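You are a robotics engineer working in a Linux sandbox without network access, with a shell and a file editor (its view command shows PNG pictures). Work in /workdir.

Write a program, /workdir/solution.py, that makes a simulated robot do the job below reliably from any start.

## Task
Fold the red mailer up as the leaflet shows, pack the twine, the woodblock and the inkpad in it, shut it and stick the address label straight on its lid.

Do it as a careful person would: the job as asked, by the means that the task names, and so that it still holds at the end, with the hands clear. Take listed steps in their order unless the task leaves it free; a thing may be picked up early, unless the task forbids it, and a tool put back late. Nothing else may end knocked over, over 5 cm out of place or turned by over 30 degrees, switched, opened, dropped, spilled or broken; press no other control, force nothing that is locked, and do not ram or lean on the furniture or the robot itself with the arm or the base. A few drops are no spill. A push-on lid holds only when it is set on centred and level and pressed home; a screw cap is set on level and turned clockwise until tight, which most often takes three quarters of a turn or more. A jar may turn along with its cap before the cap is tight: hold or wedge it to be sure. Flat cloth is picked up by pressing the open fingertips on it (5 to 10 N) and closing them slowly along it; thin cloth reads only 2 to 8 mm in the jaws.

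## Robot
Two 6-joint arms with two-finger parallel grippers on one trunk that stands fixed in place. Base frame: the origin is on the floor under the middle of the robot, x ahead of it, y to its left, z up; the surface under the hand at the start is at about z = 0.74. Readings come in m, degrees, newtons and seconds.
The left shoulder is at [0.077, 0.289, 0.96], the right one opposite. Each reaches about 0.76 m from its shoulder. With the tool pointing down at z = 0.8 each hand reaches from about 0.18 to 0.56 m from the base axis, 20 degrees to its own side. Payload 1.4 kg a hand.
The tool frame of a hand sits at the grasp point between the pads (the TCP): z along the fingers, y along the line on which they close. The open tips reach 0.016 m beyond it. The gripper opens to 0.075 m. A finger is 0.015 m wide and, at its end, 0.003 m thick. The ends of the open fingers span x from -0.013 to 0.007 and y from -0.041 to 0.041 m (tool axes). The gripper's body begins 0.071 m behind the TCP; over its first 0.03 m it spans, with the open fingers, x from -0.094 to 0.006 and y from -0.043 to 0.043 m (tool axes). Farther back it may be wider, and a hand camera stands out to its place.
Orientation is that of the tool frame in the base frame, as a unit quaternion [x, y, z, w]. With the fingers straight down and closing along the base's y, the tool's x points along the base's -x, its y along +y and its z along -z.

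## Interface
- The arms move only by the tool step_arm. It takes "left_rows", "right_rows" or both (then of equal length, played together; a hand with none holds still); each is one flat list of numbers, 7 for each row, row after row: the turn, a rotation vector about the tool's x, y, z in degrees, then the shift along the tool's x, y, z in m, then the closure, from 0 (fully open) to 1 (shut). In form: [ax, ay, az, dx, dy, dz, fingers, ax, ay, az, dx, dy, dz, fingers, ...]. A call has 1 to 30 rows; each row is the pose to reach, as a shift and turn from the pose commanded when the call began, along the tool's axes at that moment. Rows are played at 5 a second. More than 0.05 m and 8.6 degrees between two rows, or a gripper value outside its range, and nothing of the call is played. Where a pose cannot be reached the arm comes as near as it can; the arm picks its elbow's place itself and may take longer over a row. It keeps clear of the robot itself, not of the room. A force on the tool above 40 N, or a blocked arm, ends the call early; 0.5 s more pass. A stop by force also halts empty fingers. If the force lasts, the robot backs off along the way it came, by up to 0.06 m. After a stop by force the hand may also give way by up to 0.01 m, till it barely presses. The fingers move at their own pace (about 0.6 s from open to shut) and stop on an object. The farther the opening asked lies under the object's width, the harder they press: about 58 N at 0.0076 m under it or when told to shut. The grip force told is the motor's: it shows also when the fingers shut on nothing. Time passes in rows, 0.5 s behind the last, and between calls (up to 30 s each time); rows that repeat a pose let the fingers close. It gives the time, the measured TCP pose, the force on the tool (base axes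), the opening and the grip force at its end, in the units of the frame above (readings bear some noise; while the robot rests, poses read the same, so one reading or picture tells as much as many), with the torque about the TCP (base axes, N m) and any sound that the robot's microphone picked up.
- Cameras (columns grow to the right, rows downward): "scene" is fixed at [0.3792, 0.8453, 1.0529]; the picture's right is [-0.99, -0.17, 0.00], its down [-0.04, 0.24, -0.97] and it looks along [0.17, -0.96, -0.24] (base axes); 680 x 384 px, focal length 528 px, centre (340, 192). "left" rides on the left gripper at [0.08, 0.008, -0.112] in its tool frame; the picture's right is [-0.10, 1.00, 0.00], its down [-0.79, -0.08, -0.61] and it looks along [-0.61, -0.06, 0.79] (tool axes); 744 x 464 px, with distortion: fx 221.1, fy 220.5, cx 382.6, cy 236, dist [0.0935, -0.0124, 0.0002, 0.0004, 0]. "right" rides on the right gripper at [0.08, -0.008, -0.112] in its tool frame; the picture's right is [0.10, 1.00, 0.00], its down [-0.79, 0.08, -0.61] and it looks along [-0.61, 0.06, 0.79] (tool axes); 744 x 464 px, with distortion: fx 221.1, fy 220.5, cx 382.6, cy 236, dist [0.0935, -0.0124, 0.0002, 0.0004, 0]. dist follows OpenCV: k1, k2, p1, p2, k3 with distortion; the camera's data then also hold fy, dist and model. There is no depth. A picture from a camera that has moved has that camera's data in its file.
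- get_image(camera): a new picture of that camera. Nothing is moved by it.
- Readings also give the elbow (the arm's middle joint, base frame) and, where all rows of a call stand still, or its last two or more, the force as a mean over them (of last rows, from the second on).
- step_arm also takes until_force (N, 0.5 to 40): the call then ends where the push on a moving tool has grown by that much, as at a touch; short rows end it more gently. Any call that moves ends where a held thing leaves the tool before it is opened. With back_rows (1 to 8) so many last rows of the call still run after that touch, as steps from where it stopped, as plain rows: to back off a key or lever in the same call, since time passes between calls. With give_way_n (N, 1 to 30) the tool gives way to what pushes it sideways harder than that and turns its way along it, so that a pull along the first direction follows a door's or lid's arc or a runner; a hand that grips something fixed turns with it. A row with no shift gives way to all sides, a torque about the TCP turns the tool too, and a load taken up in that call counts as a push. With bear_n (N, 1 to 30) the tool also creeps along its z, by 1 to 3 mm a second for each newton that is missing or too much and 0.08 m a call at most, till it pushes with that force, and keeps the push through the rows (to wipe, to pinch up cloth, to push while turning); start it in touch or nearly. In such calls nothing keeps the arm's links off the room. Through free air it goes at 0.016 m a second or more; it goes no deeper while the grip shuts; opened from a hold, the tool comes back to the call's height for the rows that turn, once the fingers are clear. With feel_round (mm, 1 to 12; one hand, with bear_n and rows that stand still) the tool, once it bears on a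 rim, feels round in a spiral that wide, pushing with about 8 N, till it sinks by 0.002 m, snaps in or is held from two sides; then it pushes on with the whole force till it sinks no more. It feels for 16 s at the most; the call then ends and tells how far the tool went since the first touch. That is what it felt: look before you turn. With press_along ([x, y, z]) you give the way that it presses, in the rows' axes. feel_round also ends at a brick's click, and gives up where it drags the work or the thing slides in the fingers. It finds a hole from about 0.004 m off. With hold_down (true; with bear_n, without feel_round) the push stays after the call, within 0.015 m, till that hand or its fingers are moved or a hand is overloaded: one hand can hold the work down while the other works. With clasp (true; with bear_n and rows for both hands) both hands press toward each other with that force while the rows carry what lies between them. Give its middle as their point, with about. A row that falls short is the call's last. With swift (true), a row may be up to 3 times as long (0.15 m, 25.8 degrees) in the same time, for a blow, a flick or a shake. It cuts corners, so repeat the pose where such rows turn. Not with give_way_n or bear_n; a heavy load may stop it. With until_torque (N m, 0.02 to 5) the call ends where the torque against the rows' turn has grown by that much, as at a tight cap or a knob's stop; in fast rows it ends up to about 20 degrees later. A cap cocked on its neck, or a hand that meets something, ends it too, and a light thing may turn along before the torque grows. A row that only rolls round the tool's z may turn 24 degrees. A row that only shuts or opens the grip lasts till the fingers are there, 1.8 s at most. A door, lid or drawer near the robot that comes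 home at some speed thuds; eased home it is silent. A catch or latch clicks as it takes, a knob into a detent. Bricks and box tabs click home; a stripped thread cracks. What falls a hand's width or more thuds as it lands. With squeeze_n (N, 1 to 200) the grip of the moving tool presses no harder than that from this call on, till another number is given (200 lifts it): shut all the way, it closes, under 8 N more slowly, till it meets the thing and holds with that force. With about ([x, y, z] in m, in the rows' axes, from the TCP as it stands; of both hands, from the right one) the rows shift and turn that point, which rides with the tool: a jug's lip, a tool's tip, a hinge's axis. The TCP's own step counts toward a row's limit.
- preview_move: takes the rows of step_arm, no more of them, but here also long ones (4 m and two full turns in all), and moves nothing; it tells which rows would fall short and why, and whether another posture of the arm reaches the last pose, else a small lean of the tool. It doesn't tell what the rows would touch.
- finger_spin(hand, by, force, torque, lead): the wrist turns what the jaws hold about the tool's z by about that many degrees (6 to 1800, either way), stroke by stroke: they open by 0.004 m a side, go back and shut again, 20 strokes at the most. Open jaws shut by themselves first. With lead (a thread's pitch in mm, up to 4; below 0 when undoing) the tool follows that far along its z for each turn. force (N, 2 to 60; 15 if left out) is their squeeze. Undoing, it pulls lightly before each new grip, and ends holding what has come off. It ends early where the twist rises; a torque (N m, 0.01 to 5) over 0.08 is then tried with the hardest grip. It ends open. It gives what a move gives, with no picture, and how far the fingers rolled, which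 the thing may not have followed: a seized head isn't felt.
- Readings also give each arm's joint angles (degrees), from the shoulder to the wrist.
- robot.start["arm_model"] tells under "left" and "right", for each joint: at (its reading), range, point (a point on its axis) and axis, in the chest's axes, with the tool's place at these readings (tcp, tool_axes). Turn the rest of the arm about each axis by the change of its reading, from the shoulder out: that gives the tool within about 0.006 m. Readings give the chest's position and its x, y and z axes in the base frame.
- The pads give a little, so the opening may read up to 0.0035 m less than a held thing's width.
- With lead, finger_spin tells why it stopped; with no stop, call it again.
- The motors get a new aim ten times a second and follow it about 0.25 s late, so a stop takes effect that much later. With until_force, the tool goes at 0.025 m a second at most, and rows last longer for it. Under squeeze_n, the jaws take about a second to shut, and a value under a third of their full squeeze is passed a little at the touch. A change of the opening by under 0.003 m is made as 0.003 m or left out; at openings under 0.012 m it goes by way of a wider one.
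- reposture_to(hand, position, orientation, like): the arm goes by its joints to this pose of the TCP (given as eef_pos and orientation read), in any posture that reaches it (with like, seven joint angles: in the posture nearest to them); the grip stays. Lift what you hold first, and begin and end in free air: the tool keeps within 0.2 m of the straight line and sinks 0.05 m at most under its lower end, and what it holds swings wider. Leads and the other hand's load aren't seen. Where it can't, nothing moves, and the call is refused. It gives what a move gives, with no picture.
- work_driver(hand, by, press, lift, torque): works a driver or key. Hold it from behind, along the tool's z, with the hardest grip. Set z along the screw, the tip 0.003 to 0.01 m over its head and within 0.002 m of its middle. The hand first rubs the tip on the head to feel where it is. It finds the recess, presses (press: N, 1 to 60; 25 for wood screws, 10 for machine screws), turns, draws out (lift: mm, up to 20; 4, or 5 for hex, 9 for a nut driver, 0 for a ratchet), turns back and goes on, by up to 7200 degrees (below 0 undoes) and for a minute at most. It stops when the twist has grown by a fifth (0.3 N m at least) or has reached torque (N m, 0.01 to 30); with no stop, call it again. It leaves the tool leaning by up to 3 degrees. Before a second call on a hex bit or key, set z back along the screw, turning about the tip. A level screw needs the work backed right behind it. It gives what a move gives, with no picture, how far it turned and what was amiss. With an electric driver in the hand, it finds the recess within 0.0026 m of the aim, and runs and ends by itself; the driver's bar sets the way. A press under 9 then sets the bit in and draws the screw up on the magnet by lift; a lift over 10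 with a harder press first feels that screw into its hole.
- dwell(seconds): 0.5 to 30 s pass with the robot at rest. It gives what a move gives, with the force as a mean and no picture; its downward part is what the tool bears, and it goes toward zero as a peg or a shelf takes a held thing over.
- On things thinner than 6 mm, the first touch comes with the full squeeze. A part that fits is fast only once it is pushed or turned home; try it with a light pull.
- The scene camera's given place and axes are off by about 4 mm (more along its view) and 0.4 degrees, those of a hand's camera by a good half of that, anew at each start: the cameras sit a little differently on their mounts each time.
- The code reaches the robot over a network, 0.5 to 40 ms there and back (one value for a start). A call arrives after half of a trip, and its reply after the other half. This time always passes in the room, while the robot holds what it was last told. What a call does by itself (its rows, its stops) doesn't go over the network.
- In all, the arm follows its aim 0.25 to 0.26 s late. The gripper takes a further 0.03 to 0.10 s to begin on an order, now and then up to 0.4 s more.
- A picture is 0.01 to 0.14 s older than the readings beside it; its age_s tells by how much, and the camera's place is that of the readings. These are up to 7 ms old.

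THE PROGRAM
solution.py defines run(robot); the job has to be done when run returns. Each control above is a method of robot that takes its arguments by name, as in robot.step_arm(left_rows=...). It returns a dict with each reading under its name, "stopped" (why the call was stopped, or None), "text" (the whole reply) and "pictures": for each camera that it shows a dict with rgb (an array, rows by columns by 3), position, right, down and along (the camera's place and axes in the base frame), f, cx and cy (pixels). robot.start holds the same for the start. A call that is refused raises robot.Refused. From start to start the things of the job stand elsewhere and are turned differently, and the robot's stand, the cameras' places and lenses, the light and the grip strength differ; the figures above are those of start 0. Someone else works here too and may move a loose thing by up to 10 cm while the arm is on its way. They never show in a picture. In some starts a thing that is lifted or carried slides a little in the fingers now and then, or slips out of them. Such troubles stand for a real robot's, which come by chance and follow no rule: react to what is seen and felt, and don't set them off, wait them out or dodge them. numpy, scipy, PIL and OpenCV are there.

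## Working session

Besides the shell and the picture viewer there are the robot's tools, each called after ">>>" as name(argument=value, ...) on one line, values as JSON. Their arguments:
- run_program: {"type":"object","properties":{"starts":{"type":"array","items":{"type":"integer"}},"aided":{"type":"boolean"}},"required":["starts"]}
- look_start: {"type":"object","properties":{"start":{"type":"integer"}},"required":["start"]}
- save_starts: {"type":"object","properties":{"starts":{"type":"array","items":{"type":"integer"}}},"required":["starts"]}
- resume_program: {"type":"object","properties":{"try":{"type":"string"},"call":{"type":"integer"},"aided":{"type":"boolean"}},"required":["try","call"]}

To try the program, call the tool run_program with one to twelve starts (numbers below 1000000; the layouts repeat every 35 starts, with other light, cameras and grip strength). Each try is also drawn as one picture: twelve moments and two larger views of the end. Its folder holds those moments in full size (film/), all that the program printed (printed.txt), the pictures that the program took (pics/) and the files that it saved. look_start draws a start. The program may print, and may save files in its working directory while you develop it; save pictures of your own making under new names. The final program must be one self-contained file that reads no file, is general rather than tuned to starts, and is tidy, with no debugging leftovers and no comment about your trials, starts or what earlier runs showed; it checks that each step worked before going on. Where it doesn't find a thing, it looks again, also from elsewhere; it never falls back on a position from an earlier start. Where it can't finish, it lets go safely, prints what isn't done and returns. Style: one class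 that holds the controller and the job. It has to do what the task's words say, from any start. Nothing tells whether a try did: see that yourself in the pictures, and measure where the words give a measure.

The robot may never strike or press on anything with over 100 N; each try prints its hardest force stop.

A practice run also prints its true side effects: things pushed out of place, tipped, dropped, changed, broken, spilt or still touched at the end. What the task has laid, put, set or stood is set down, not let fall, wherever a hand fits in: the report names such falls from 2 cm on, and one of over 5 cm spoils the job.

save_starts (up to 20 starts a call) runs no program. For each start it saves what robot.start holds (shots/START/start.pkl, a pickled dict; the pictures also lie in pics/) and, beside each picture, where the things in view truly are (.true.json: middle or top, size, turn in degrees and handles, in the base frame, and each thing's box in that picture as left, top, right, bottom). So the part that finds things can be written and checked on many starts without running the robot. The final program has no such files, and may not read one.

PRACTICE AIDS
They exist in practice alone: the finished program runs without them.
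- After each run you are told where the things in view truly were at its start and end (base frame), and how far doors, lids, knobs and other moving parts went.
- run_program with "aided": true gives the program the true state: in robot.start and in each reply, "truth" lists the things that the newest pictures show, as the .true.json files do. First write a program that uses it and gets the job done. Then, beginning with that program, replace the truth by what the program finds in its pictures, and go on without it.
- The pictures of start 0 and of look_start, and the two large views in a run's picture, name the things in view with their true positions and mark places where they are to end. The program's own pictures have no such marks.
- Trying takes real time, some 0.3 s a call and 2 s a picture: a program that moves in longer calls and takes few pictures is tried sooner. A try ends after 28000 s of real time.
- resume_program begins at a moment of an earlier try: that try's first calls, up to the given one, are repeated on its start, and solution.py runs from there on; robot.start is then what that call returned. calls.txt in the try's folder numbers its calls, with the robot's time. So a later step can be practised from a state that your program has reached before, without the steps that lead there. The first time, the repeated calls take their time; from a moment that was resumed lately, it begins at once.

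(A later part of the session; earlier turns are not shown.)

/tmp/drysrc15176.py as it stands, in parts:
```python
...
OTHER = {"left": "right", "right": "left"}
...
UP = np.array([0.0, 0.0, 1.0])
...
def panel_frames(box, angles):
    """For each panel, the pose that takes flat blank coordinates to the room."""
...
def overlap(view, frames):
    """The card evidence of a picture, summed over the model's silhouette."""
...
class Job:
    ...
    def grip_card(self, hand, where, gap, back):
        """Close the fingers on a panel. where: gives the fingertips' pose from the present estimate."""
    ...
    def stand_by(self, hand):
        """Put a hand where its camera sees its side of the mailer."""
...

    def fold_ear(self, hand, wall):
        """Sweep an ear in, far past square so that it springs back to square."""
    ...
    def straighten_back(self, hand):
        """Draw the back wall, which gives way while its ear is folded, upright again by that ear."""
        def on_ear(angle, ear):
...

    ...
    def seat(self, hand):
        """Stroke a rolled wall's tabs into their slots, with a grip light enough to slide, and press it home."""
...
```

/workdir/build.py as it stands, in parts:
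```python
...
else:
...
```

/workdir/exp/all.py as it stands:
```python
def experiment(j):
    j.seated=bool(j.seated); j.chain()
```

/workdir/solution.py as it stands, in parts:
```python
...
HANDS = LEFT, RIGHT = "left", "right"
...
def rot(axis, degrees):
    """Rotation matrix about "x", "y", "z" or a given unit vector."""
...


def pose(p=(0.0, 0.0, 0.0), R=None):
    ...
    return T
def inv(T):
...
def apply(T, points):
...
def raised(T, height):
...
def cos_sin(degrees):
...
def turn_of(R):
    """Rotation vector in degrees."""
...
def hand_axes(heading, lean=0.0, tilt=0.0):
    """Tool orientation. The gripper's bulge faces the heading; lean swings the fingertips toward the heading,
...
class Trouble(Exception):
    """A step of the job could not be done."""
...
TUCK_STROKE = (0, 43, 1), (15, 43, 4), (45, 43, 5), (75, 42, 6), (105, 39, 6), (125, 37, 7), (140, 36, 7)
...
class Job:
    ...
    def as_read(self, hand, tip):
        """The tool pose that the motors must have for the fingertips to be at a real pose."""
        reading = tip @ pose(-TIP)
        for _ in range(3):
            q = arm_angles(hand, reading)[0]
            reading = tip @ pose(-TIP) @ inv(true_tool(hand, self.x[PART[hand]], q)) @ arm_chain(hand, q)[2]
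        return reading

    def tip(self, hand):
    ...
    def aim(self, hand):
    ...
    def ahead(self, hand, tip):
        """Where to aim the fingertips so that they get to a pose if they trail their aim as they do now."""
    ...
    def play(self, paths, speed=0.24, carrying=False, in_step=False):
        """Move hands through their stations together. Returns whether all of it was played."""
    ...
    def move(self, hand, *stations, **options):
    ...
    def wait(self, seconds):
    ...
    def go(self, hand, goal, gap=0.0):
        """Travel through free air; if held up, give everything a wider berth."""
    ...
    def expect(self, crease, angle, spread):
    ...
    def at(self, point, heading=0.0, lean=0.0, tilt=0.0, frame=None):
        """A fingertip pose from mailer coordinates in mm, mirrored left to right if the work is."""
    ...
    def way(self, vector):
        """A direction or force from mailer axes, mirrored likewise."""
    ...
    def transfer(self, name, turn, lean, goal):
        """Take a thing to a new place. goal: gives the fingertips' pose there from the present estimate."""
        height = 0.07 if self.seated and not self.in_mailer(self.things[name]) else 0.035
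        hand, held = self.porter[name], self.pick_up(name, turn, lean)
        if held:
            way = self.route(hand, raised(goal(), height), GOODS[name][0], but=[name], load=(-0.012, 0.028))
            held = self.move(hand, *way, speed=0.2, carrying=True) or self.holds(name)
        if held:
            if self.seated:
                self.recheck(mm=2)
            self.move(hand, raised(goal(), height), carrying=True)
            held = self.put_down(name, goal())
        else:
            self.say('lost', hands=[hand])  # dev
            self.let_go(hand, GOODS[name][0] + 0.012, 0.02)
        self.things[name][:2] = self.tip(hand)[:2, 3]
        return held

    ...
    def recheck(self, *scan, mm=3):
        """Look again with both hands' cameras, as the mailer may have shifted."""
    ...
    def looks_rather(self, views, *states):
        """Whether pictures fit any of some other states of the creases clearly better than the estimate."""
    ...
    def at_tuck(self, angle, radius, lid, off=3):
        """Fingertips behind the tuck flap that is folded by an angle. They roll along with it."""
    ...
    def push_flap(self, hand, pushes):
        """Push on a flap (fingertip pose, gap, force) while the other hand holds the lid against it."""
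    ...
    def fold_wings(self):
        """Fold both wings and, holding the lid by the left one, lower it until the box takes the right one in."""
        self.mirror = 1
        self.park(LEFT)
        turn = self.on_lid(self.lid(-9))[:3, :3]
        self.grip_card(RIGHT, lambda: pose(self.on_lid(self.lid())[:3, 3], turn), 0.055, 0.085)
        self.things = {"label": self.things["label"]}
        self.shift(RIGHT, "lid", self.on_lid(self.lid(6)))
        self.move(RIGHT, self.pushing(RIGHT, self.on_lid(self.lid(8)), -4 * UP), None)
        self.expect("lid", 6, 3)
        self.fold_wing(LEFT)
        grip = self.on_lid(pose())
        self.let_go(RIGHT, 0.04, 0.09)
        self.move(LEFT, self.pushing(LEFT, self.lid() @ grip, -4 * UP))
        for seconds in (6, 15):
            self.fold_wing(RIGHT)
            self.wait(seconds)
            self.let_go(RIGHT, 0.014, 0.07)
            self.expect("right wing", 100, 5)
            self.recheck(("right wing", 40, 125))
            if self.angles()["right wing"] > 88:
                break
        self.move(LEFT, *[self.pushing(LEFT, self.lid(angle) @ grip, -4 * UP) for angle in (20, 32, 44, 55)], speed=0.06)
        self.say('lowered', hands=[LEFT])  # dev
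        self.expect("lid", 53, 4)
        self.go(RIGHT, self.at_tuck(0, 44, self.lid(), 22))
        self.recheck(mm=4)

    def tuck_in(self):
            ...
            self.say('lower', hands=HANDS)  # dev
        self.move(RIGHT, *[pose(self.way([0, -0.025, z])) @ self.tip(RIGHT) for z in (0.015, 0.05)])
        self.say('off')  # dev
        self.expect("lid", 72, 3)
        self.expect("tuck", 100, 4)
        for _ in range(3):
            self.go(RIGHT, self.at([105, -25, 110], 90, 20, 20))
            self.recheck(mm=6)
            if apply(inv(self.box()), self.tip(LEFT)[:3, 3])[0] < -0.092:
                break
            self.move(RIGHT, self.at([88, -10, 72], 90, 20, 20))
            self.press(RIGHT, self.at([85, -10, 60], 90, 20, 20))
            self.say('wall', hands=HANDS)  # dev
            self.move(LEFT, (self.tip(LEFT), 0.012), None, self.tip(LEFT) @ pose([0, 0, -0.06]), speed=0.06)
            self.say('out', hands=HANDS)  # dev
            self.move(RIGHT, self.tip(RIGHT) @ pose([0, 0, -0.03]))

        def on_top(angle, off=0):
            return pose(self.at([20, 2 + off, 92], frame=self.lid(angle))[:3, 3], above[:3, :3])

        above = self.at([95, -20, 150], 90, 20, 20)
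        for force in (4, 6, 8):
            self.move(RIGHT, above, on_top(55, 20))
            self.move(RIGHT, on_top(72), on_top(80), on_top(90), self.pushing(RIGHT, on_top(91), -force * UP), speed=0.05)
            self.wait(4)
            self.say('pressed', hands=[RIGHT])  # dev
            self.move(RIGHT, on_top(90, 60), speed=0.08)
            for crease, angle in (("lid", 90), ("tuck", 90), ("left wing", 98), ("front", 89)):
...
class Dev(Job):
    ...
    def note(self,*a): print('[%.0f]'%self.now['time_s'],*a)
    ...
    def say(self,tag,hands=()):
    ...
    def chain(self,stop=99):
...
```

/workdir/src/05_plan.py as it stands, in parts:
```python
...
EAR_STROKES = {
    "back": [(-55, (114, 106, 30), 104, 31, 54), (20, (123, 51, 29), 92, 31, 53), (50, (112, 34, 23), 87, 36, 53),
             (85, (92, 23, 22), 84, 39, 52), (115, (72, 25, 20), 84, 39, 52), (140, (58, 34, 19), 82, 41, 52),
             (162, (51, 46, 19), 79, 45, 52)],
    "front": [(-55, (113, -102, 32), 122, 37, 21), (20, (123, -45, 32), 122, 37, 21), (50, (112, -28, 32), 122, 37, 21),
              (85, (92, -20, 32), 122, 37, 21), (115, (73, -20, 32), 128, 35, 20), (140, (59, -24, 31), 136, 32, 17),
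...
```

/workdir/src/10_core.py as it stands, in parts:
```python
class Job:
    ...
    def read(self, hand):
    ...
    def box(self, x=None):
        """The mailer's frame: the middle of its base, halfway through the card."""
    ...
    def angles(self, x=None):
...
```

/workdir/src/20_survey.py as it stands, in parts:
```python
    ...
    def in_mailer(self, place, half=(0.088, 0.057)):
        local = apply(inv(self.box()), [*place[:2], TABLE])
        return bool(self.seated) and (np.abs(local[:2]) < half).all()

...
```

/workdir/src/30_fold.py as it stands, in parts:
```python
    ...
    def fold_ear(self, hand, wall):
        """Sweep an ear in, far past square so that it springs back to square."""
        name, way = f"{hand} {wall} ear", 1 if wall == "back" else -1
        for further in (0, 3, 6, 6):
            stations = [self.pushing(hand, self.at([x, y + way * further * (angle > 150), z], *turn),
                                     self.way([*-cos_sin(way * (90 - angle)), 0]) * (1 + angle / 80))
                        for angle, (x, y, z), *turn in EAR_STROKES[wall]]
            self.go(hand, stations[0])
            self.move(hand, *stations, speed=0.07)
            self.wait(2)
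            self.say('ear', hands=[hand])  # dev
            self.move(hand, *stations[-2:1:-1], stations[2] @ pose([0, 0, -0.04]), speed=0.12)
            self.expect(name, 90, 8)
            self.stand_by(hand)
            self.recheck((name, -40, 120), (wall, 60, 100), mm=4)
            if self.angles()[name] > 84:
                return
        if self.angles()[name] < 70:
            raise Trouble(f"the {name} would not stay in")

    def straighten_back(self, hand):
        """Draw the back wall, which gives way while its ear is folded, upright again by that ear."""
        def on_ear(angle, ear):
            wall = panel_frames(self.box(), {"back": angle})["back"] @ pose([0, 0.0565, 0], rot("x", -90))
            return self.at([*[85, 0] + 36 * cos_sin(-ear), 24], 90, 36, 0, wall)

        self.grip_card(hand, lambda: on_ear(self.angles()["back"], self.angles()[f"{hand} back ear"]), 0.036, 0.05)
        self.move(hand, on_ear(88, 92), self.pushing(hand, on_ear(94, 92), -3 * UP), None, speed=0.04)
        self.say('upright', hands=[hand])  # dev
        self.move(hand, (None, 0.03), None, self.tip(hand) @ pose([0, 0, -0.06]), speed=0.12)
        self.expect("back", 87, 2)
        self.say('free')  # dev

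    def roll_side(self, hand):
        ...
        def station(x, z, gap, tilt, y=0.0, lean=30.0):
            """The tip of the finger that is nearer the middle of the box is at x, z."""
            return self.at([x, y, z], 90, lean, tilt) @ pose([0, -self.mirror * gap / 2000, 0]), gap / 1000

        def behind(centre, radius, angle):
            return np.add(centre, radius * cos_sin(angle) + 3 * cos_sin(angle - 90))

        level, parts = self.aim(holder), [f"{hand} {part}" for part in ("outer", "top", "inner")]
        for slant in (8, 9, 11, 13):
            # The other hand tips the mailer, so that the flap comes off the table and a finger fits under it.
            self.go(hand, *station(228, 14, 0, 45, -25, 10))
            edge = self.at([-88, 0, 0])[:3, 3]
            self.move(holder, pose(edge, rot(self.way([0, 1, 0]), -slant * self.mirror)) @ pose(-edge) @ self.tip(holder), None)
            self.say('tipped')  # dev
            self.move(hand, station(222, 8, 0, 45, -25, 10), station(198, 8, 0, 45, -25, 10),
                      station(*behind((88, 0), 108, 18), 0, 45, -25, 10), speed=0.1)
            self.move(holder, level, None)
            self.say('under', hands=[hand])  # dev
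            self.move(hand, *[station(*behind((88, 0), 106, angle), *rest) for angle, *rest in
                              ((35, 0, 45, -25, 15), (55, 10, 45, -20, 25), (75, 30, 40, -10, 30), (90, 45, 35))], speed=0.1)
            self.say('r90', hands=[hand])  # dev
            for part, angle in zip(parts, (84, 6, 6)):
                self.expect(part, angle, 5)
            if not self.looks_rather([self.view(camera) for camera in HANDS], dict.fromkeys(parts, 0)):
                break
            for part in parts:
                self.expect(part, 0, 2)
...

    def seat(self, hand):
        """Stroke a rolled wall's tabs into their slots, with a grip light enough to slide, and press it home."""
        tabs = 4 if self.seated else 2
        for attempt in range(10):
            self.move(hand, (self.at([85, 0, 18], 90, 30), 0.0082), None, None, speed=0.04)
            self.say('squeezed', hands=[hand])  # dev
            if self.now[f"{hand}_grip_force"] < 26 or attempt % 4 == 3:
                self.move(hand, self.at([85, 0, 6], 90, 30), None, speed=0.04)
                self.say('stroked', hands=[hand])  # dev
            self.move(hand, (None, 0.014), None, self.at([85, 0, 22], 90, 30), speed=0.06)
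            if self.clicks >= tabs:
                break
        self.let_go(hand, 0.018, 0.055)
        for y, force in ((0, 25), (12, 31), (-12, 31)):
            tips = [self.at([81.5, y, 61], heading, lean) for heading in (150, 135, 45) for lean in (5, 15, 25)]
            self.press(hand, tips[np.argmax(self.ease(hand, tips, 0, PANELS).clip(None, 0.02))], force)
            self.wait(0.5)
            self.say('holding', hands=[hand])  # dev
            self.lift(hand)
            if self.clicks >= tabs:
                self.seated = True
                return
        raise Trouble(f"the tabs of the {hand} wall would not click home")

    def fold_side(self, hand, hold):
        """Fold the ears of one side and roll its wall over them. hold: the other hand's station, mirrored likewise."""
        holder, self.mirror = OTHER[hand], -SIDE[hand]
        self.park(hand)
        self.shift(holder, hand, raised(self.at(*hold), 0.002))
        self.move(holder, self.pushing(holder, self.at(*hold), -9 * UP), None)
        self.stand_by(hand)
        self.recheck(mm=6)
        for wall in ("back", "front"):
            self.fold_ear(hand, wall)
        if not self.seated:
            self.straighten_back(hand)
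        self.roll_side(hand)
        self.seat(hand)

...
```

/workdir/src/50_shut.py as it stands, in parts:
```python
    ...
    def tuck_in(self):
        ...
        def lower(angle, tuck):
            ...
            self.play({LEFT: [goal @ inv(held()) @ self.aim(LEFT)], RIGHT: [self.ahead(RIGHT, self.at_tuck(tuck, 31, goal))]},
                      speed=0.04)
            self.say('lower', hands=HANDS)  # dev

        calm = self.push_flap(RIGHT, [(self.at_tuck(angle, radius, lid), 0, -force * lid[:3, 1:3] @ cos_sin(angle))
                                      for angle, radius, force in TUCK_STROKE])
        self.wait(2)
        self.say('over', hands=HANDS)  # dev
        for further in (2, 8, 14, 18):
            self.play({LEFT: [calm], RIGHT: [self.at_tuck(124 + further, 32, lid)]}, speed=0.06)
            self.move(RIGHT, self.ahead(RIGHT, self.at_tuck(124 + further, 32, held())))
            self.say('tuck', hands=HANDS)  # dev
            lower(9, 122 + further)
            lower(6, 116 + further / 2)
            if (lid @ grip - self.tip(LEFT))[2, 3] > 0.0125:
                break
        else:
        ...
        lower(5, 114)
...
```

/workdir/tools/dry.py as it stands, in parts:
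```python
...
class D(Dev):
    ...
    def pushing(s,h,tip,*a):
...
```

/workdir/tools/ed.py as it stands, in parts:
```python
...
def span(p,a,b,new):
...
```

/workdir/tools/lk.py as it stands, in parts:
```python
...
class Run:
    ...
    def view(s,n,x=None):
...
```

```bash
cd /workdir && python3 - <<'E'
import sys; sys.path.insert(0,'tools'); from ed import *
sub('50_shut',("""            lower(9, 122 + further)
""","""            height = self.tip(LEFT)[2, 3]
            lower(9, 122 + further)
"""),("if (lid @ grip - self.tip(LEFT))[2, 3] > 0.0125:","if self.tip(LEFT)[2, 3] < height - 0.012:"))
E
cat > exp/tuck.py <<'E'
def experiment(j): j.chain(12)
E
python3 build.py exp/tuck.py runs/086_start122/ck_11.pkl; sed -i 's/for further in (2, 8, 14, 18)/for further in (-8, 8, 14, 18)/' solution.py
```

```text
resume runs/086_start122 ['438']
```

>>> resume_program(try="runs/086_start122", call=438, aided=true)

```text
start 122: the program ran to its end; ended at 735 s after 40 calls; force stops 0; side effects: kit box lid is still touched; picture: runs/088_start122/film.png
truly, at the start (base frame, m): red mailer middle [0.494, -0.114, 0.741], turned 107.0 degrees; twine middle [0.336, 0.066, 0.749], turned -17.0 degrees; red mailer inside top [0.491, -0.115, 0.743], turned 107.0 degrees; woodblock middle [0.423, 0.191, 0.749], turned 118.0 degrees; inkpad middle [0.584, 0.114, 0.749], turned -151.0 degrees; address label middle [0.429, -0.405, 0.815], turned -118.0 degrees; red mailer tuck flap middle [0.256, -0.187, 0.741], turned to -0.0 degrees (shut 90.0, open 0.0); red mailer lid middle [0.332, -0.164, 0.741], turned to -0.0 degrees (shut 90.0, open 0.0); red mailer right lid wing middle [0.303, -0.07, 0.741], turned to 0.0 degrees (shut 90.0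, open 0.0); red mailer left lid wing middle [0.36, -0.258, 0.741], turned to 0.0 degrees (shut 90.0, open 0.0); red mailer back wall middle [0.412, -0.139, 0.741], turned to -0.0 degrees (shut 90.0, open 0.0); red mailer right back ear middle [0.382, -0.034, 0.741], turned to 0.0 degrees (shut 90.0, open 0.0); red mailer left back ear middle [0.446, -0.244, 0.741], turned to 0.0 degrees (shut 90.0, open 0.0); red mailer right outer wall middle [0.46, -0.002, 0.741], turned to -0.0 degrees (shut 90.0, open 0.0); red mailer left outer wall middle [0.529, -0.227, 0.741], turned to -0.0 degrees (shut 90.0, open 0.0); red mailer right wall top middle [0.451, 0.029, 0.741], turned to 0.0 degrees (shut 90.0, open 0.0)
truly, at the end (base frame, m): red mailer middle [0.432, -0.025, 0.741], turned -93.0 degrees; twine middle [0.455, -0.047, 0.752], turned 21.0 degrees; address label middle [0.429, -0.405, 0.815], turned -118.0 degrees; red mailer tuck flap middle [0.371, -0.022, 0.85], turned to 51.3 degrees (shut 90.0, open 0.0); red mailer left wall top middle [0.437, 0.06, 0.8], turned to 84.7 degrees (shut 90.0, open 0.0); red mailer lid middle [0.441, -0.025, 0.829], turned to 56.5 degrees (shut 90.0, open 0.0); red mailer left lid wing middle [0.433, 0.047, 0.812], turned to 103.2 degrees (shut 90.0, open 0.0); red mailer left front ear middle [0.406, 0.062, 0.769], turned to 89.5 degrees (shut 90.0, open 0.0); red mailer left outer wall middle [0.437, 0.063, 0.771], turned to 89.5 degrees (shut 90.0, open 0.0); red mailer right lid wing middle [0.425, -0.097, 0.812], turned to 101.8 degrees (shut 90.0, open 0.0); red mailer right wall top middle [0.428, -0.11, 0.8], turned to 81.5 degrees (shut 90.0, open 0.0); red mailer front wall middle [0.376, -0.022, 0.77], turned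 to 90.9 degrees (shut 90.0, open 0.0); red mailer right inner wall middle [0.428, -0.106, 0.772], turned to 97.8 degrees (shut 90.0, open 0.0); red mailer right front ear middle [0.397, -0.108, 0.769], turned to 89.5 degrees (shut 90.0, open 0.0); red mailer right outer wall middle [0.428, -0.113, 0.771], turned to 89.6 degrees (shut 90.0, open 0.0); red mailer back wall middle [0.488, -0.028, 0.771], turned to 91.2 degrees (shut 90.0, open 0.0)
truly, parts that move: red mailer tuck flap turns from 90 (shut) to 0 (open) degrees: -0 at the start, -18.8 to 116 on the way, 51.3 at the end; red mailer lid turns from 90 (shut) to 0 (open) degrees: -0 at the start, -40 to 87.1 on the way, 56.5 at the end; red mailer right lid wing turns from 90 (shut) to 0 (open) degrees: 0 at the start, -0.7 to 172 on the way, 101.8 at the end; red mailer left lid wing turns from 90 (shut) to 0 (open) degrees: 0 at the start, 0 to 172 on the way, 103.2 at the end; red mailer back wall turns from 90 (shut) to 0 (open) degrees: -0 at the start, -0.1 to 154.6 on the way, 91.2 at the end; red mailer right back ear turns from 90 (shut) to 0 (open) degrees: 0 at the start, -50.6 to 164.1 on the way, 90 at the end; red mailer left back ear turns from 90 (shut) to 0 (open) degrees: 0 at the start, -50.6 to 172 on the way, 89.5 at the end; red mailer right outer wall turns from 90 (shut) to 0 (open) degrees: -0 at the start, -0 to 90.4 on the way, 89.6 at the end
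```

```bash
cd /workdir && cut -c1-200 runs/088_start122/log.txt
```

```text
[677] ===== 11 shut the lid real 0
[677] grip [-57 -2 70] [-2 2 1]
[682] over: front 90 lid 55 tuck 116 Lfe 90 Lbe 90 Louter 90 Ltop 85 Linner 95 Lwing 172 Rwing 102 |box [447 -20 -91 0]  |l [-57 -0 93] F[-2 5 4] g4.5/32 |r [3 -27 84] F[3 -6 -2] g0.0/40
[684] tuck: tuck 99   |l [-57 1 94] F[0 -0 0] g4.5/31 |r [2 -39 85] F[4 -2 1] g0.0/40
[685] lower: lid 63 tuck 96   |l [-58 -4 84] F[-1 2 4] g4.5/31 |r [0 -44 71] F[1 -2 1] g0.0/39
[686] lower: lid 70 tuck 92   |l [-58 -6 77] F[-0 -1 5] g4.5/31 |r [0 -45 61] F[2 -1 0] g0.0/39
[687] lower: lid 75 tuck 89 |box [452 -18 -90 0]  |l [-59 -5 71] F[-2 3 1] g4.5/31 |r [-1 -43 51] F[2 -4 6] g0.0/40
[688] off: back 91 tuck 65  
[693]  look#147 tuck_in<chain<experime err [-7 -1 0] tuck 99/65
[698] wall: Rfe 90 Router 90 Rtop 81 Rinner 98   |l [-56 -14 71] F[-0 1 4] g4.5/32 |r [86 -12 57] F[2 -0 18] g0.0/39
[700] out: Lwing 103 Rbe 90   |l [-112 -34 80] F[1 1 -2] g10.9/0 |r [85 -12 57] F[2 -2 19] g0.0/39
[701]  look#149 tuck_in<chain<experime err [-5 -1 0] Lwing 174/103
[710] pressed: lid 87 tuck 42   |r [19 -33 62] F[3 -1 12] g0.0/40
[712]  look#151 tuck_in<chain<experime err [-6 -0 -0] lid 89/57 tuck 90/51
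[712] rather [0 82 455 1173 -1488]
[721] pressed: tuck 38 |box [445 -20 -92 0]  |r [19 -33 61] F[4 -2 17] g0.0/39
[723]  look#153 tuck_in<chain<experime err [-5 -0 -0] lid 89/56 tuck 90/51
[723] rather [0 84 439 1220 -1475]
[732] pressed: tuck 35 |box [440 -22 -93 0]  |r [19 -34 60] F[5 -2 17] g0.0/39
[734]  look#155 tuck_in<chain<experime err [-5 -0 -0] lid 89/56 tuck 90/51
[734] rather [0 82 446 1231 -1613]
[734] EXC Trouble('the lid would not stay shut') ['experiment: def experiment(j): j.chain(12)', 'tuck_in: raise Trouble("the lid would not stay shut")']
[734] END real 88: front 91 back 91 lid 56 tuck 51 Lfe 90 Lbe 90 Louter 90 Ltop 85 Linner 94 Lwing 103 Rfe 90 Router 90 Rtop 82 Rinner 98 Rwing 102 |box [432 -25 -93 0] 
  rel twi [21 24 12] 114 t0 woo [-31 -5 12] -94 t0 ink [22 -28 12] -88 t0 add [380 17 75] -25 t0
```

```bash
cd /workdir && python3 - <<'E'
exec(open('tools/lk.py').read())
for name in ['088_start122']+[os.path.basename(d) for d in sorted(glob.glob('runs/08[356]_*'))]:
    try: R=Run(name)
    except Exception: continue
    ns=[n for n,l in R.L.items() if l['where'].startswith('tuck_in')]
    if not ns: continue
    l=R.L[ns[0]]; j=R.j; j.x=l['x']; V=[R.view(k,j.x) for k in l['n']]
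    sc=lambda st:np.array([overlap(v,panel_frames(j.box(),{**j.angles(),**st})) for v in V])
    print(name[4:],'est %.0f %.0f'%(j.angles()['lid'],j.angles()['tuck']),sc({'tuck':65})-sc({}),end=' ; ')
E
```

```text
start122 est 73 99 [185 67] ; start54 est 73 105 [-157 -175] ; start63 est 74 105 [-240 -184] ; start64 est 74 103 [-87 -295] ; start65 est 73 104 [-298 -229] ; start66 est 73 102 [-172 -311] ; start67 est 75 104 [-267 -167] ; start69 est 74 104 [-284 -192] ; start74 est 74 105 [-233 -229] ; start77 est 74 105 [-281 -147] ; start105 est 74 104 [-172 -165] ; start106 est 73 104 [-142 -178] ; start107 est 75 104 [-170 -170] ; start110 est 74 104 [-253 -162] ; start111 est 75 102 [-281 -162] ; start113 est 73 106 [-279 -161] ; start117 est 74 105 [-293 -169] ; start118 est 74 105 [-303 -166] ; start119 est 75 102 [-250 -194] ; start120 est 74 104 [-279 -298] ; start121 est 73 104 [-249 -166] ; start122 est 61 97 [12 -197] ; start126 est 74 104 [-271 -172] ; start127 est 75 104 [-175 -250] ; start128 est 74 104 [-166 -264] ; start131 est 74 104 [-213 -206] ; start138 est 75 104 [-276 -130] ; start173 est 74 102 [-236 -145] ; 
```

```bash
cd /workdir && python3 - <<'E'
import sys; sys.path.insert(0,'tools'); from ed import *
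span('50_shut','''        self.expect("lid", 53, 4)
        self.go(RIGHT, self.at_tuck(0, 44''','''            if apply(inv(self.box()), self.tip(LEFT)[:3, 3])[0] < -0.092:''','''
    def lead_tuck(self, further):
        """Fold the tuck flap and lower the lid while a finger holds the flap in. Returns whether it is behind the wall."""
        self.expect("lid", 53, 4)
        self.go(RIGHT, self.at_tuck(0, 44, self.lid(), 22))
        self.recheck(mm=4)
        lid = self.lid()
        grip = inv(lid) @ self.tip(LEFT)
        self.note('grip', 1000 * grip[:3, 3], turn_of(inv(pose(R=hand_axes(180, -60))) @ grip))  # dev

        def held():
            return self.tip(LEFT) @ inv(grip)

        def lower(angle, tuck):
            goal = held() @ pose(R=rot("x", angle))
            self.play({LEFT: [goal @ inv(held()) @ self.aim(LEFT)], RIGHT: [self.ahead(RIGHT, self.at_tuck(tuck, 31, goal))]},
                      speed=0.04)
            self.say('lower', hands=HANDS)  # dev

        calm = self.push_flap(RIGHT, [(self.at_tuck(angle, radius, lid), 0, -force * lid[:3, 1:3] @ cos_sin(angle))
                                      for angle, radius, force in TUCK_STROKE])
        self.wait(2)
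        self.say('over', hands=HANDS)  # dev
        self.play({LEFT: [calm], RIGHT: [self.at_tuck(124 + further, 32, lid)]}, speed=0.06)
        self.move(RIGHT, self.ahead(RIGHT, self.at_tuck(124 + further, 32, held())))
        self.say('tuck', hands=HANDS)  # dev
        height = self.tip(LEFT)[2, 3]
        lower(9, 122 + further)
        lower(6, 116 + further / 2)
        sunk = self.tip(LEFT)[2, 3] < height - 0.012
        if sunk:
            lower(5, 114)
        self.move(RIGHT, *[pose(self.way([0, -0.025, z])) @ self.tip(RIGHT) for z in (0.015, 0.05)])
        self.say('off')  # dev
        self.expect("lid", 72 if sunk else 62, 3)
        self.expect("tuck", 100, 4)
        return sunk and not self.looks_rather(self.look_at_lid(), {"tuck": 65})

    def look_at_lid(self):
        self.go(RIGHT, self.at([105, -25, 110], 90, 20, 20))
        return self.recheck(mm=6)

    def tuck_in(self):
        """Lead the tuck flap in, draw the left fingers out from under the lid and press the lid down."""
        ajar = self.aim(LEFT)
        for further in (2, 8, 14, 14):
            if self.lead_tuck(further):
                break
            self.move(LEFT, raised(ajar, 0.003), speed=0.04)
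            self.expect("tuck", 68, 5)
        else:
            raise Trouble("the tuck flap would not go in")
        for _ in range(3):
''')
sub('50_shut',("""            self.move(RIGHT, self.tip(RIGHT) @ pose([0, 0, -0.03]))
""","""            self.move(RIGHT, self.tip(RIGHT) @ pose([0, 0, -0.03]))
            self.look_at_lid()
            if apply(inv(self.box()), self.tip(LEFT)[:3, 3])[0] < -0.092:
                break
"""),("""        for _ in range(3):
            if apply(inv(self.box()), self.tip(LEFT)[:3, 3])[0] < -0.092:
                break
""","""        for _ in range(3):
"""))
E
python3 build.py exp/tuck.py runs/086_start122/ck_11.pkl; sed -i 's/for further in (2, 8, 14, 14)/for further in (-8, -1, 8, 14)/' solution.py
```

```text
resume runs/086_start122 ['438']
```

>>> resume_program(try="runs/086_start122", call=438, aided=true)

```text
start 122: the program ran to its end; ended at 739 s after 47 calls; force stops 0; side effects: none; picture: runs/089_start122/film.png
truly, at the start (base frame, m): red mailer middle [0.494, -0.114, 0.741], turned 107.0 degrees; twine middle [0.336, 0.066, 0.749], turned -17.0 degrees; red mailer inside top [0.491, -0.115, 0.743], turned 107.0 degrees; woodblock middle [0.423, 0.191, 0.749], turned 118.0 degrees; inkpad middle [0.584, 0.114, 0.749], turned -151.0 degrees; address label middle [0.429, -0.405, 0.815], turned -118.0 degrees; red mailer tuck flap middle [0.256, -0.187, 0.741], turned to -0.0 degrees (shut 90.0, open 0.0); red mailer lid middle [0.332, -0.164, 0.741], turned to -0.0 degrees (shut 90.0, open 0.0); red mailer right lid wing middle [0.303, -0.07, 0.741], turned to 0.0 degrees (shut 90.0, open 0.0); red mailer left lid wing middle [0.36, -0.258, 0.741], turned to 0.0 degrees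 (shut 90.0, open 0.0); red mailer back wall middle [0.412, -0.139, 0.741], turned to -0.0 degrees (shut 90.0, open 0.0); red mailer right back ear middle [0.382, -0.034, 0.741], turned to 0.0 degrees (shut 90.0, open 0.0); red mailer left back ear middle [0.446, -0.244, 0.741], turned to 0.0 degrees (shut 90.0, open 0.0); red mailer right outer wall middle [0.46, -0.002, 0.741], turned to -0.0 degrees (shut 90.0, open 0.0); red mailer left outer wall middle [0.529, -0.227, 0.741], turned to -0.0 degrees (shut 90.0, open 0.0); red mailer right wall top middle [0.451, 0.029, 0.741], turned to 0.0 degrees (shut 90.0, open 0.0)
truly, at the end (base frame, m): red mailer middle [0.451, -0.019, 0.741], turned -89.0 degrees; address label middle [0.429, -0.405, 0.815], turned -118.0 degrees; red mailer left wall top middle [0.449, 0.066, 0.8], turned to 84.7 degrees (shut 90.0, open 0.0); red mailer left front ear middle [0.418, 0.066, 0.769], turned to 89.5 degrees (shut 90.0, open 0.0); red mailer left outer wall middle [0.449, 0.07, 0.771], turned to 89.5 degrees (shut 90.0, open 0.0); red mailer left inner wall middle [0.45, 0.063, 0.772], turned to 94.5 degrees (shut 90.0, open 0.0); red mailer lid middle [0.452, -0.019, 0.797], turned to 91.4 degrees (shut 90.0, open 0.0); red mailer right wall top middle [0.453, -0.104, 0.8], turned to 81.5 degrees (shut 90.0, open 0.0); red mailer front wall middle [0.395, -0.02, 0.77], turned to 89.4 degrees (shut 90.0, open 0.0); red mailer tuck flap middle [0.398, -0.02, 0.769], turned to 88.2 degrees (shut 90.0, open 0.0); red mailer right lid wing middle [0.453, -0.091, 0.776], turned to 101.9 degrees (shut 90.0, open 0.0); red mailer right front ear middle [0.421, -0.105, 0.769], turned to 89.5 degrees (shut 90.0, open 0.0); red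 mailer right inner wall middle [0.453, -0.1, 0.772], turned to 97.8 degrees (shut 90.0, open 0.0); red mailer right outer wall middle [0.453, -0.107, 0.771], turned to 89.6 degrees (shut 90.0, open 0.0); red mailer back wall middle [0.507, -0.018, 0.771], turned to 91.1 degrees (shut 90.0, open 0.0); label feeder middle [0.467, -0.426, 0.777], turned -118.0 degrees
truly, parts that move: red mailer tuck flap turns from 90 (shut) to 0 (open) degrees: -0 at the start, -0 to 116 on the way, 88.2 at the end; red mailer lid turns from 90 (shut) to 0 (open) degrees: -0 at the start, -0 to 91.4 on the way, 91.4 at the end; red mailer right lid wing turns from 90 (shut) to 0 (open) degrees: 0 at the start, 0 to 102 on the way, 101.9 at the end; red mailer left lid wing turns from 90 (shut) to 0 (open) degrees: 0 at the start, 0 to 172 on the way, 103.3 at the end; red mailer back wall turns from 90 (shut) to 0 (open) degrees: -0 at the start, -0 to 91.3 on the way, 91.1 at the end; red mailer right back ear turns from 90 (shut) to 0 (open) degrees: 0 at the start, 0 to 0 on the way, 0 at the end; red mailer left back ear turns from 90 (shut) to 0 (open) degrees: 0 at the start, 0 to 0 on the way, 0 at the end; red mailer right outer wall turns from 90 (shut) to 0 (open) degrees: -0 at the start, -0 to 90.4 on the way, 89.6 at the end
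```

```bash
cd /workdir && cut -c1-170 runs/089_start122/log.txt
```

```text
[677] ===== 11 shut the lid real 0
[677] grip [-57 -2 71] [-2 2 1]
[684] over: front 90 lid 55 tuck 116 Lfe 90 Louter 90 Ltop 85 Linner 95 Lwing 172 Rtop 81 Rwing 102 |box [448 -20 -91 0]  |l [-57 -0 93] F[-1 4 4] g4.5/32 |r [2 -26 84] F
[686] tuck: tuck 98   |l [-58 1 94] F[-1 -1 1] g4.5/31 |r [1 -39 86] F[3 -3 1] g0.0/39
[687] lower: lid 63   |l [-58 -3 85] F[-1 3 0] g4.5/31 |r [1 -41 71] F[2 -1 3] g0.0/39
[688] lower: lid 70 tuck 92 |box [452 -18 -90 0]  |l [-59 -4 77] F[-2 -1 6] g4.5/31 |r [0 -43 61] F[2 -2 0] g0.0/40
[689] lower: lid 74 tuck 90   |l [-59 -4 71] F[-2 2 4] g4.5/32 |r [-0 -41 52] F[4 -5 4] g0.0/39
[690] off: back 91 tuck 65  
[695]  look#149 look_at_lid<lead_tuck< err [-6 -2 -0] tuck 98/65
[695] rather [0 233]
[702] grip [-57 -1 70] [-7 9 2]
[709] over: lid 56 tuck 116 Rinner 98 |box [455 -19 -88 0]  |l [-57 -1 94] F[-1 6 1] g4.5/33 |r [3 -34 80] F[1 -9 -0] g0.0/40
[711] tuck: tuck 112   |l [-58 0 95] F[-0 0 1] g4.5/32 |r [0 -37 82] F[2 -5 0] g0.0/40
[712] lower: lid 64   |l [-58 -4 85] F[-1 3 2] g4.5/32 |r [0 -40 68] F[1 -2 1] g0.0/40
[713] lower: lid 70 tuck 110   |l [-59 -6 79] F[-1 2 4] g4.5/32 |r [0 -41 61] F[0 -2 0] g0.0/39
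[714] lower: lid 75 tuck 106   |l [-59 -8 73] F[-1 2 3] g4.5/32 |r [-1 -43 53] F[1 -1 2] g0.0/39
[715] off: tuck 101  
[718] rather [0 -597]
[723] wall: Rfe 90 Router 90   |l [-57 -15 73] F[-0 1 2] g4.5/32 |r [86 -13 58] F[1 -2 17] g0.0/39
[725] out: lid 71 Lwing 103   |l [-112 -34 85] F[1 2 -4] g11.5/0 |r [85 -13 58] F[1 -1 17] g0.0/39
[727]  look#155 look_at_lid<tuck_in<ch err [-5 -1 0] Lwing 173/103
[736] pressed: lid 91 tuck 88 |box [451 -19 -89 0]  |r [21 -36 56] F[1 0 6] g0.0/40
[737]  look#157 tuck_in<chain<experime err [-4 -1 -0] Rfe 100/90
[737] rather [0 -72 -369 -1397 -3404]
[739] END real 123: front 89 back 91 lid 91 tuck 88 Lfe 90 Louter 90 Ltop 85 Linner 94 Rfe 90 Router 90 Rtop 82 Rinner 98 Rwing 102  
  rel twi [19 22 12] 114 t0 woo [-32 -7 12] -93 t0 ink [21 -28 13] -87 t0 add [386 -29 75] -29 t0
```

```bash
cd /workdir; for r in runs/08[2-6]_*; do awk '/===== 5/{f=1} /===== 6/{f=0} f&&/(grip|ear|upright|free|tipped|r180):/{ if (match($0,/ back [0-9]+/)) b=substr($0,RSTART+6,RLENGTH-6); if ($2=="upright:"||$2=="free:"||$2=="r180:") printf "%s ", b; if ($2=="ear:"&&!e) {printf "%s ", b; e=1} }' $r/log.txt; echo -n "| "; done; echo; grep -h "look#.*fold_ear" runs/08[2-6]_*/log.txt | grep -o -E "back [0-9]+/[0-9]+" | awk -F'[ /]' '{print $2-$3}' | sort -n | uniq -c | tr '\n' ';'
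```

```text
76 92 92 88 | 78 92 89 89 | 78 92 89 89 | 77 92 89 89 | 77 92 89 89 | 76 92 92 88 | 77 92 89 89 | 65 91 91 82 | 71 92 92 83 | 67 92 92 82 | 68 92 83 83 | 78 92 89 88 | 69 92 92 82 | 78 92 89 89 | 68 92 92 82 | 77 92 89 89 | 66 91 91 82 | 72 92 87 87 | 67 92 92 82 | 68 92 92 82 | 78 92 89 88 | 75 91 88 88 | 76 92 92 88 | 69 90 90 83 | 67 92 82 82 | 76 92 89 89 | 75 92 88 86 | 75 92 88 88 | 67 91 82 82 | 68 92 92 83 | 76 92 92 88 | 73 92 92 83 | | 72 92 92 84 | 78 92 90 90 | 75 92 88 88 | 68 92 82 82 | 67 92 82 82 | 66 92 82 82 | 71 81 81 49 | 67 86 86 83 | 71 92 88 88 | 72 92 83 83 | 
      1 -1;     34 0;     46 1;      1 2;
```

```bash
cd /workdir && python3 - <<'E'
import sys; sys.path.insert(0,'tools'); from ed import *
sub('30_fold',
("""        for further in (0, 3, 6, 6):
            stations =""","""        for further in (0, 3, 6, 6):
            if self.angles()[name] > 84:
                return
            stations ="""),
("""            self.recheck((name, -40, 120), (wall, 60, 100), mm=4)
            if self.angles()[name] > 84:
                return
""","""            self.recheck((name, -40, 120), (wall, 60, 100), mm=4)
"""))
span('30_fold','''        self.grip_card(hand, lambda: on_ear(''','''    def seat(self, hand):''','''        for _ in range(3):
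            if self.angles()["back"] > 80:
                return
            self.grip_card(hand, lambda: on_ear(self.angles()["back"], self.angles()[f"{hand} back ear"]), 0.036, 0.05)
            self.move(hand, on_ear(88, 92), self.pushing(hand, on_ear(94, 92), -3 * UP), None, speed=0.04)
            self.say('upright', hands=[hand])  # dev
            self.move(hand, (None, 0.03), None, self.tip(hand) @ pose([0, 0, -0.06]), speed=0.12)
            self.expect("back", 86, 3)
            self.stand_by(hand)
            self.recheck(("back", 60, 100))
        if self.angles()["back"] < 76:
            raise Trouble("the back wall would not stay upright")

    def astride(self, x, z, gap, tilt, y=0.0, lean=30.0):
        """A station across a side wall: the tip of the finger that is nearer the middle of the box is at x, z."""
        return self.at([x, y, z], 90, lean, tilt) @ pose([0, -self.mirror * gap / 2000, 0]), gap / 1000

    def past(self, crease, radius, angle, *station):
        """Such a station behind a flap that stands at an angle about a crease (x, z)."""
        return self.astride(*np.add(crease, radius * cos_sin(angle) + 3 * cos_sin(angle - 90)), *station)

    def raise_side(self, hand, slant):
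        """Get a finger under a side flap, while the other hand tips the mailer, and raise it. Returns whether it is up."""
        holder, parts = OTHER[hand], [f"{hand} {part}" for part in ("outer", "top", "inner")]
        level, edge = self.aim(holder), self.at([-88, 0, 0])[:3, 3]
        self.go(hand, *self.astride(228, 14, 0, 45, -25, 10))
        self.move(holder, pose(edge, rot(self.way([0, 1, 0]), -slant * self.mirror)) @ pose(-edge) @ self.tip(holder), None)
        self.say('tipped')  # dev
        self.move(hand, *[self.astride(x, 8, 0, 45, -25, 10) for x in (222, 198)], self.past((88, 0), 108, 18, 0, 45, -25, 10),
                  speed=0.1)
        self.move(holder, level, None)
        self.say('under', hands=[hand])  # dev
        self.move(hand, *[self.past((88, 0), 106, *station) for station in
                          ((35, 0, 45, -25, 15), (55, 10, 45, -20, 25), (75, 30, 40, -10, 30), (90, 45, 35))], speed=0.1)
        self.say('r90', hands=[hand])  # dev
        for part, angle in zip(parts, (84, 6, 6)):
            self.expect(part, angle, 5)
        if not self.looks_rather([self.view(camera) for camera in HANDS], dict.fromkeys(parts, 0)):
            return True
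        for part in parts:
            self.expect(part, 0, 2)
        self.stand_by(hand)
        self.recheck(("back", 60, 100), *[(f"{hand} {wall} ear", -40, 120) for wall in EAR_STROKES], mm=8)
        return False

    def roll_side(self, hand):
        """Roll a raised side flap over the ears."""
        self.move(hand, *[self.past((88, 58), 49, *station) for station in
                          ((112, 50, 30), (135, 54, 25), (158, 56, 20), (180, 56, 14))], speed=0.08)
        self.say('r180', hands=[hand])  # dev
        for angle, tilt in ((195, 7), (210, 1), (228, -1), (246, -1)):
            gap = 8.5 - 43 * cos_sin(angle)[0] - 3 * cos_sin(angle)[1]
            self.move(hand, self.past((81.5, 58), 43, angle, gap, tilt), speed=0.05)
        self.say('r246', hands=[hand])  # dev
        for part in ("outer", "top", "inner", "front ear", "back ear"):
            self.expect(f"{hand} {part}", 90, 1)

''')
sub('30_fold',("""        for wall in ("back", "front"):
            self.fold_ear(hand, wall)
        if not self.seated:
            self.straighten_back(hand)
        self.roll_side(hand)
""","""        for slant in (8, 9, 11, 13):
            for wall in EAR_STROKES:
                self.fold_ear(hand, wall)
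            if not self.seated:
                self.straighten_back(hand)
            if self.raise_side(hand, slant):
                break
        else:
            raise Trouble(f"the {hand} wall would not come up")
        self.roll_side(hand)
"""))
sub('20_survey',("bool(self.seated) and","self.seated and"))
E
python3 tools/dry.py 1 99 24 9 2>&1 | tail -20; python3 build.py exp/all.py; cp -r src bak/src_090
```

```text
## layout 24
[8] site [430 -15 6] 0.008
[8] site [400 180 -85] 0.001
t
w
[470] label plan (np.float64(0.012), (180, 0, 45), np.float64(0.0), np.float64(-105.0))
[490] dabs -0.002
## layout 9
i
w-drag
[324] drag woodblock 0 0.031
w
```

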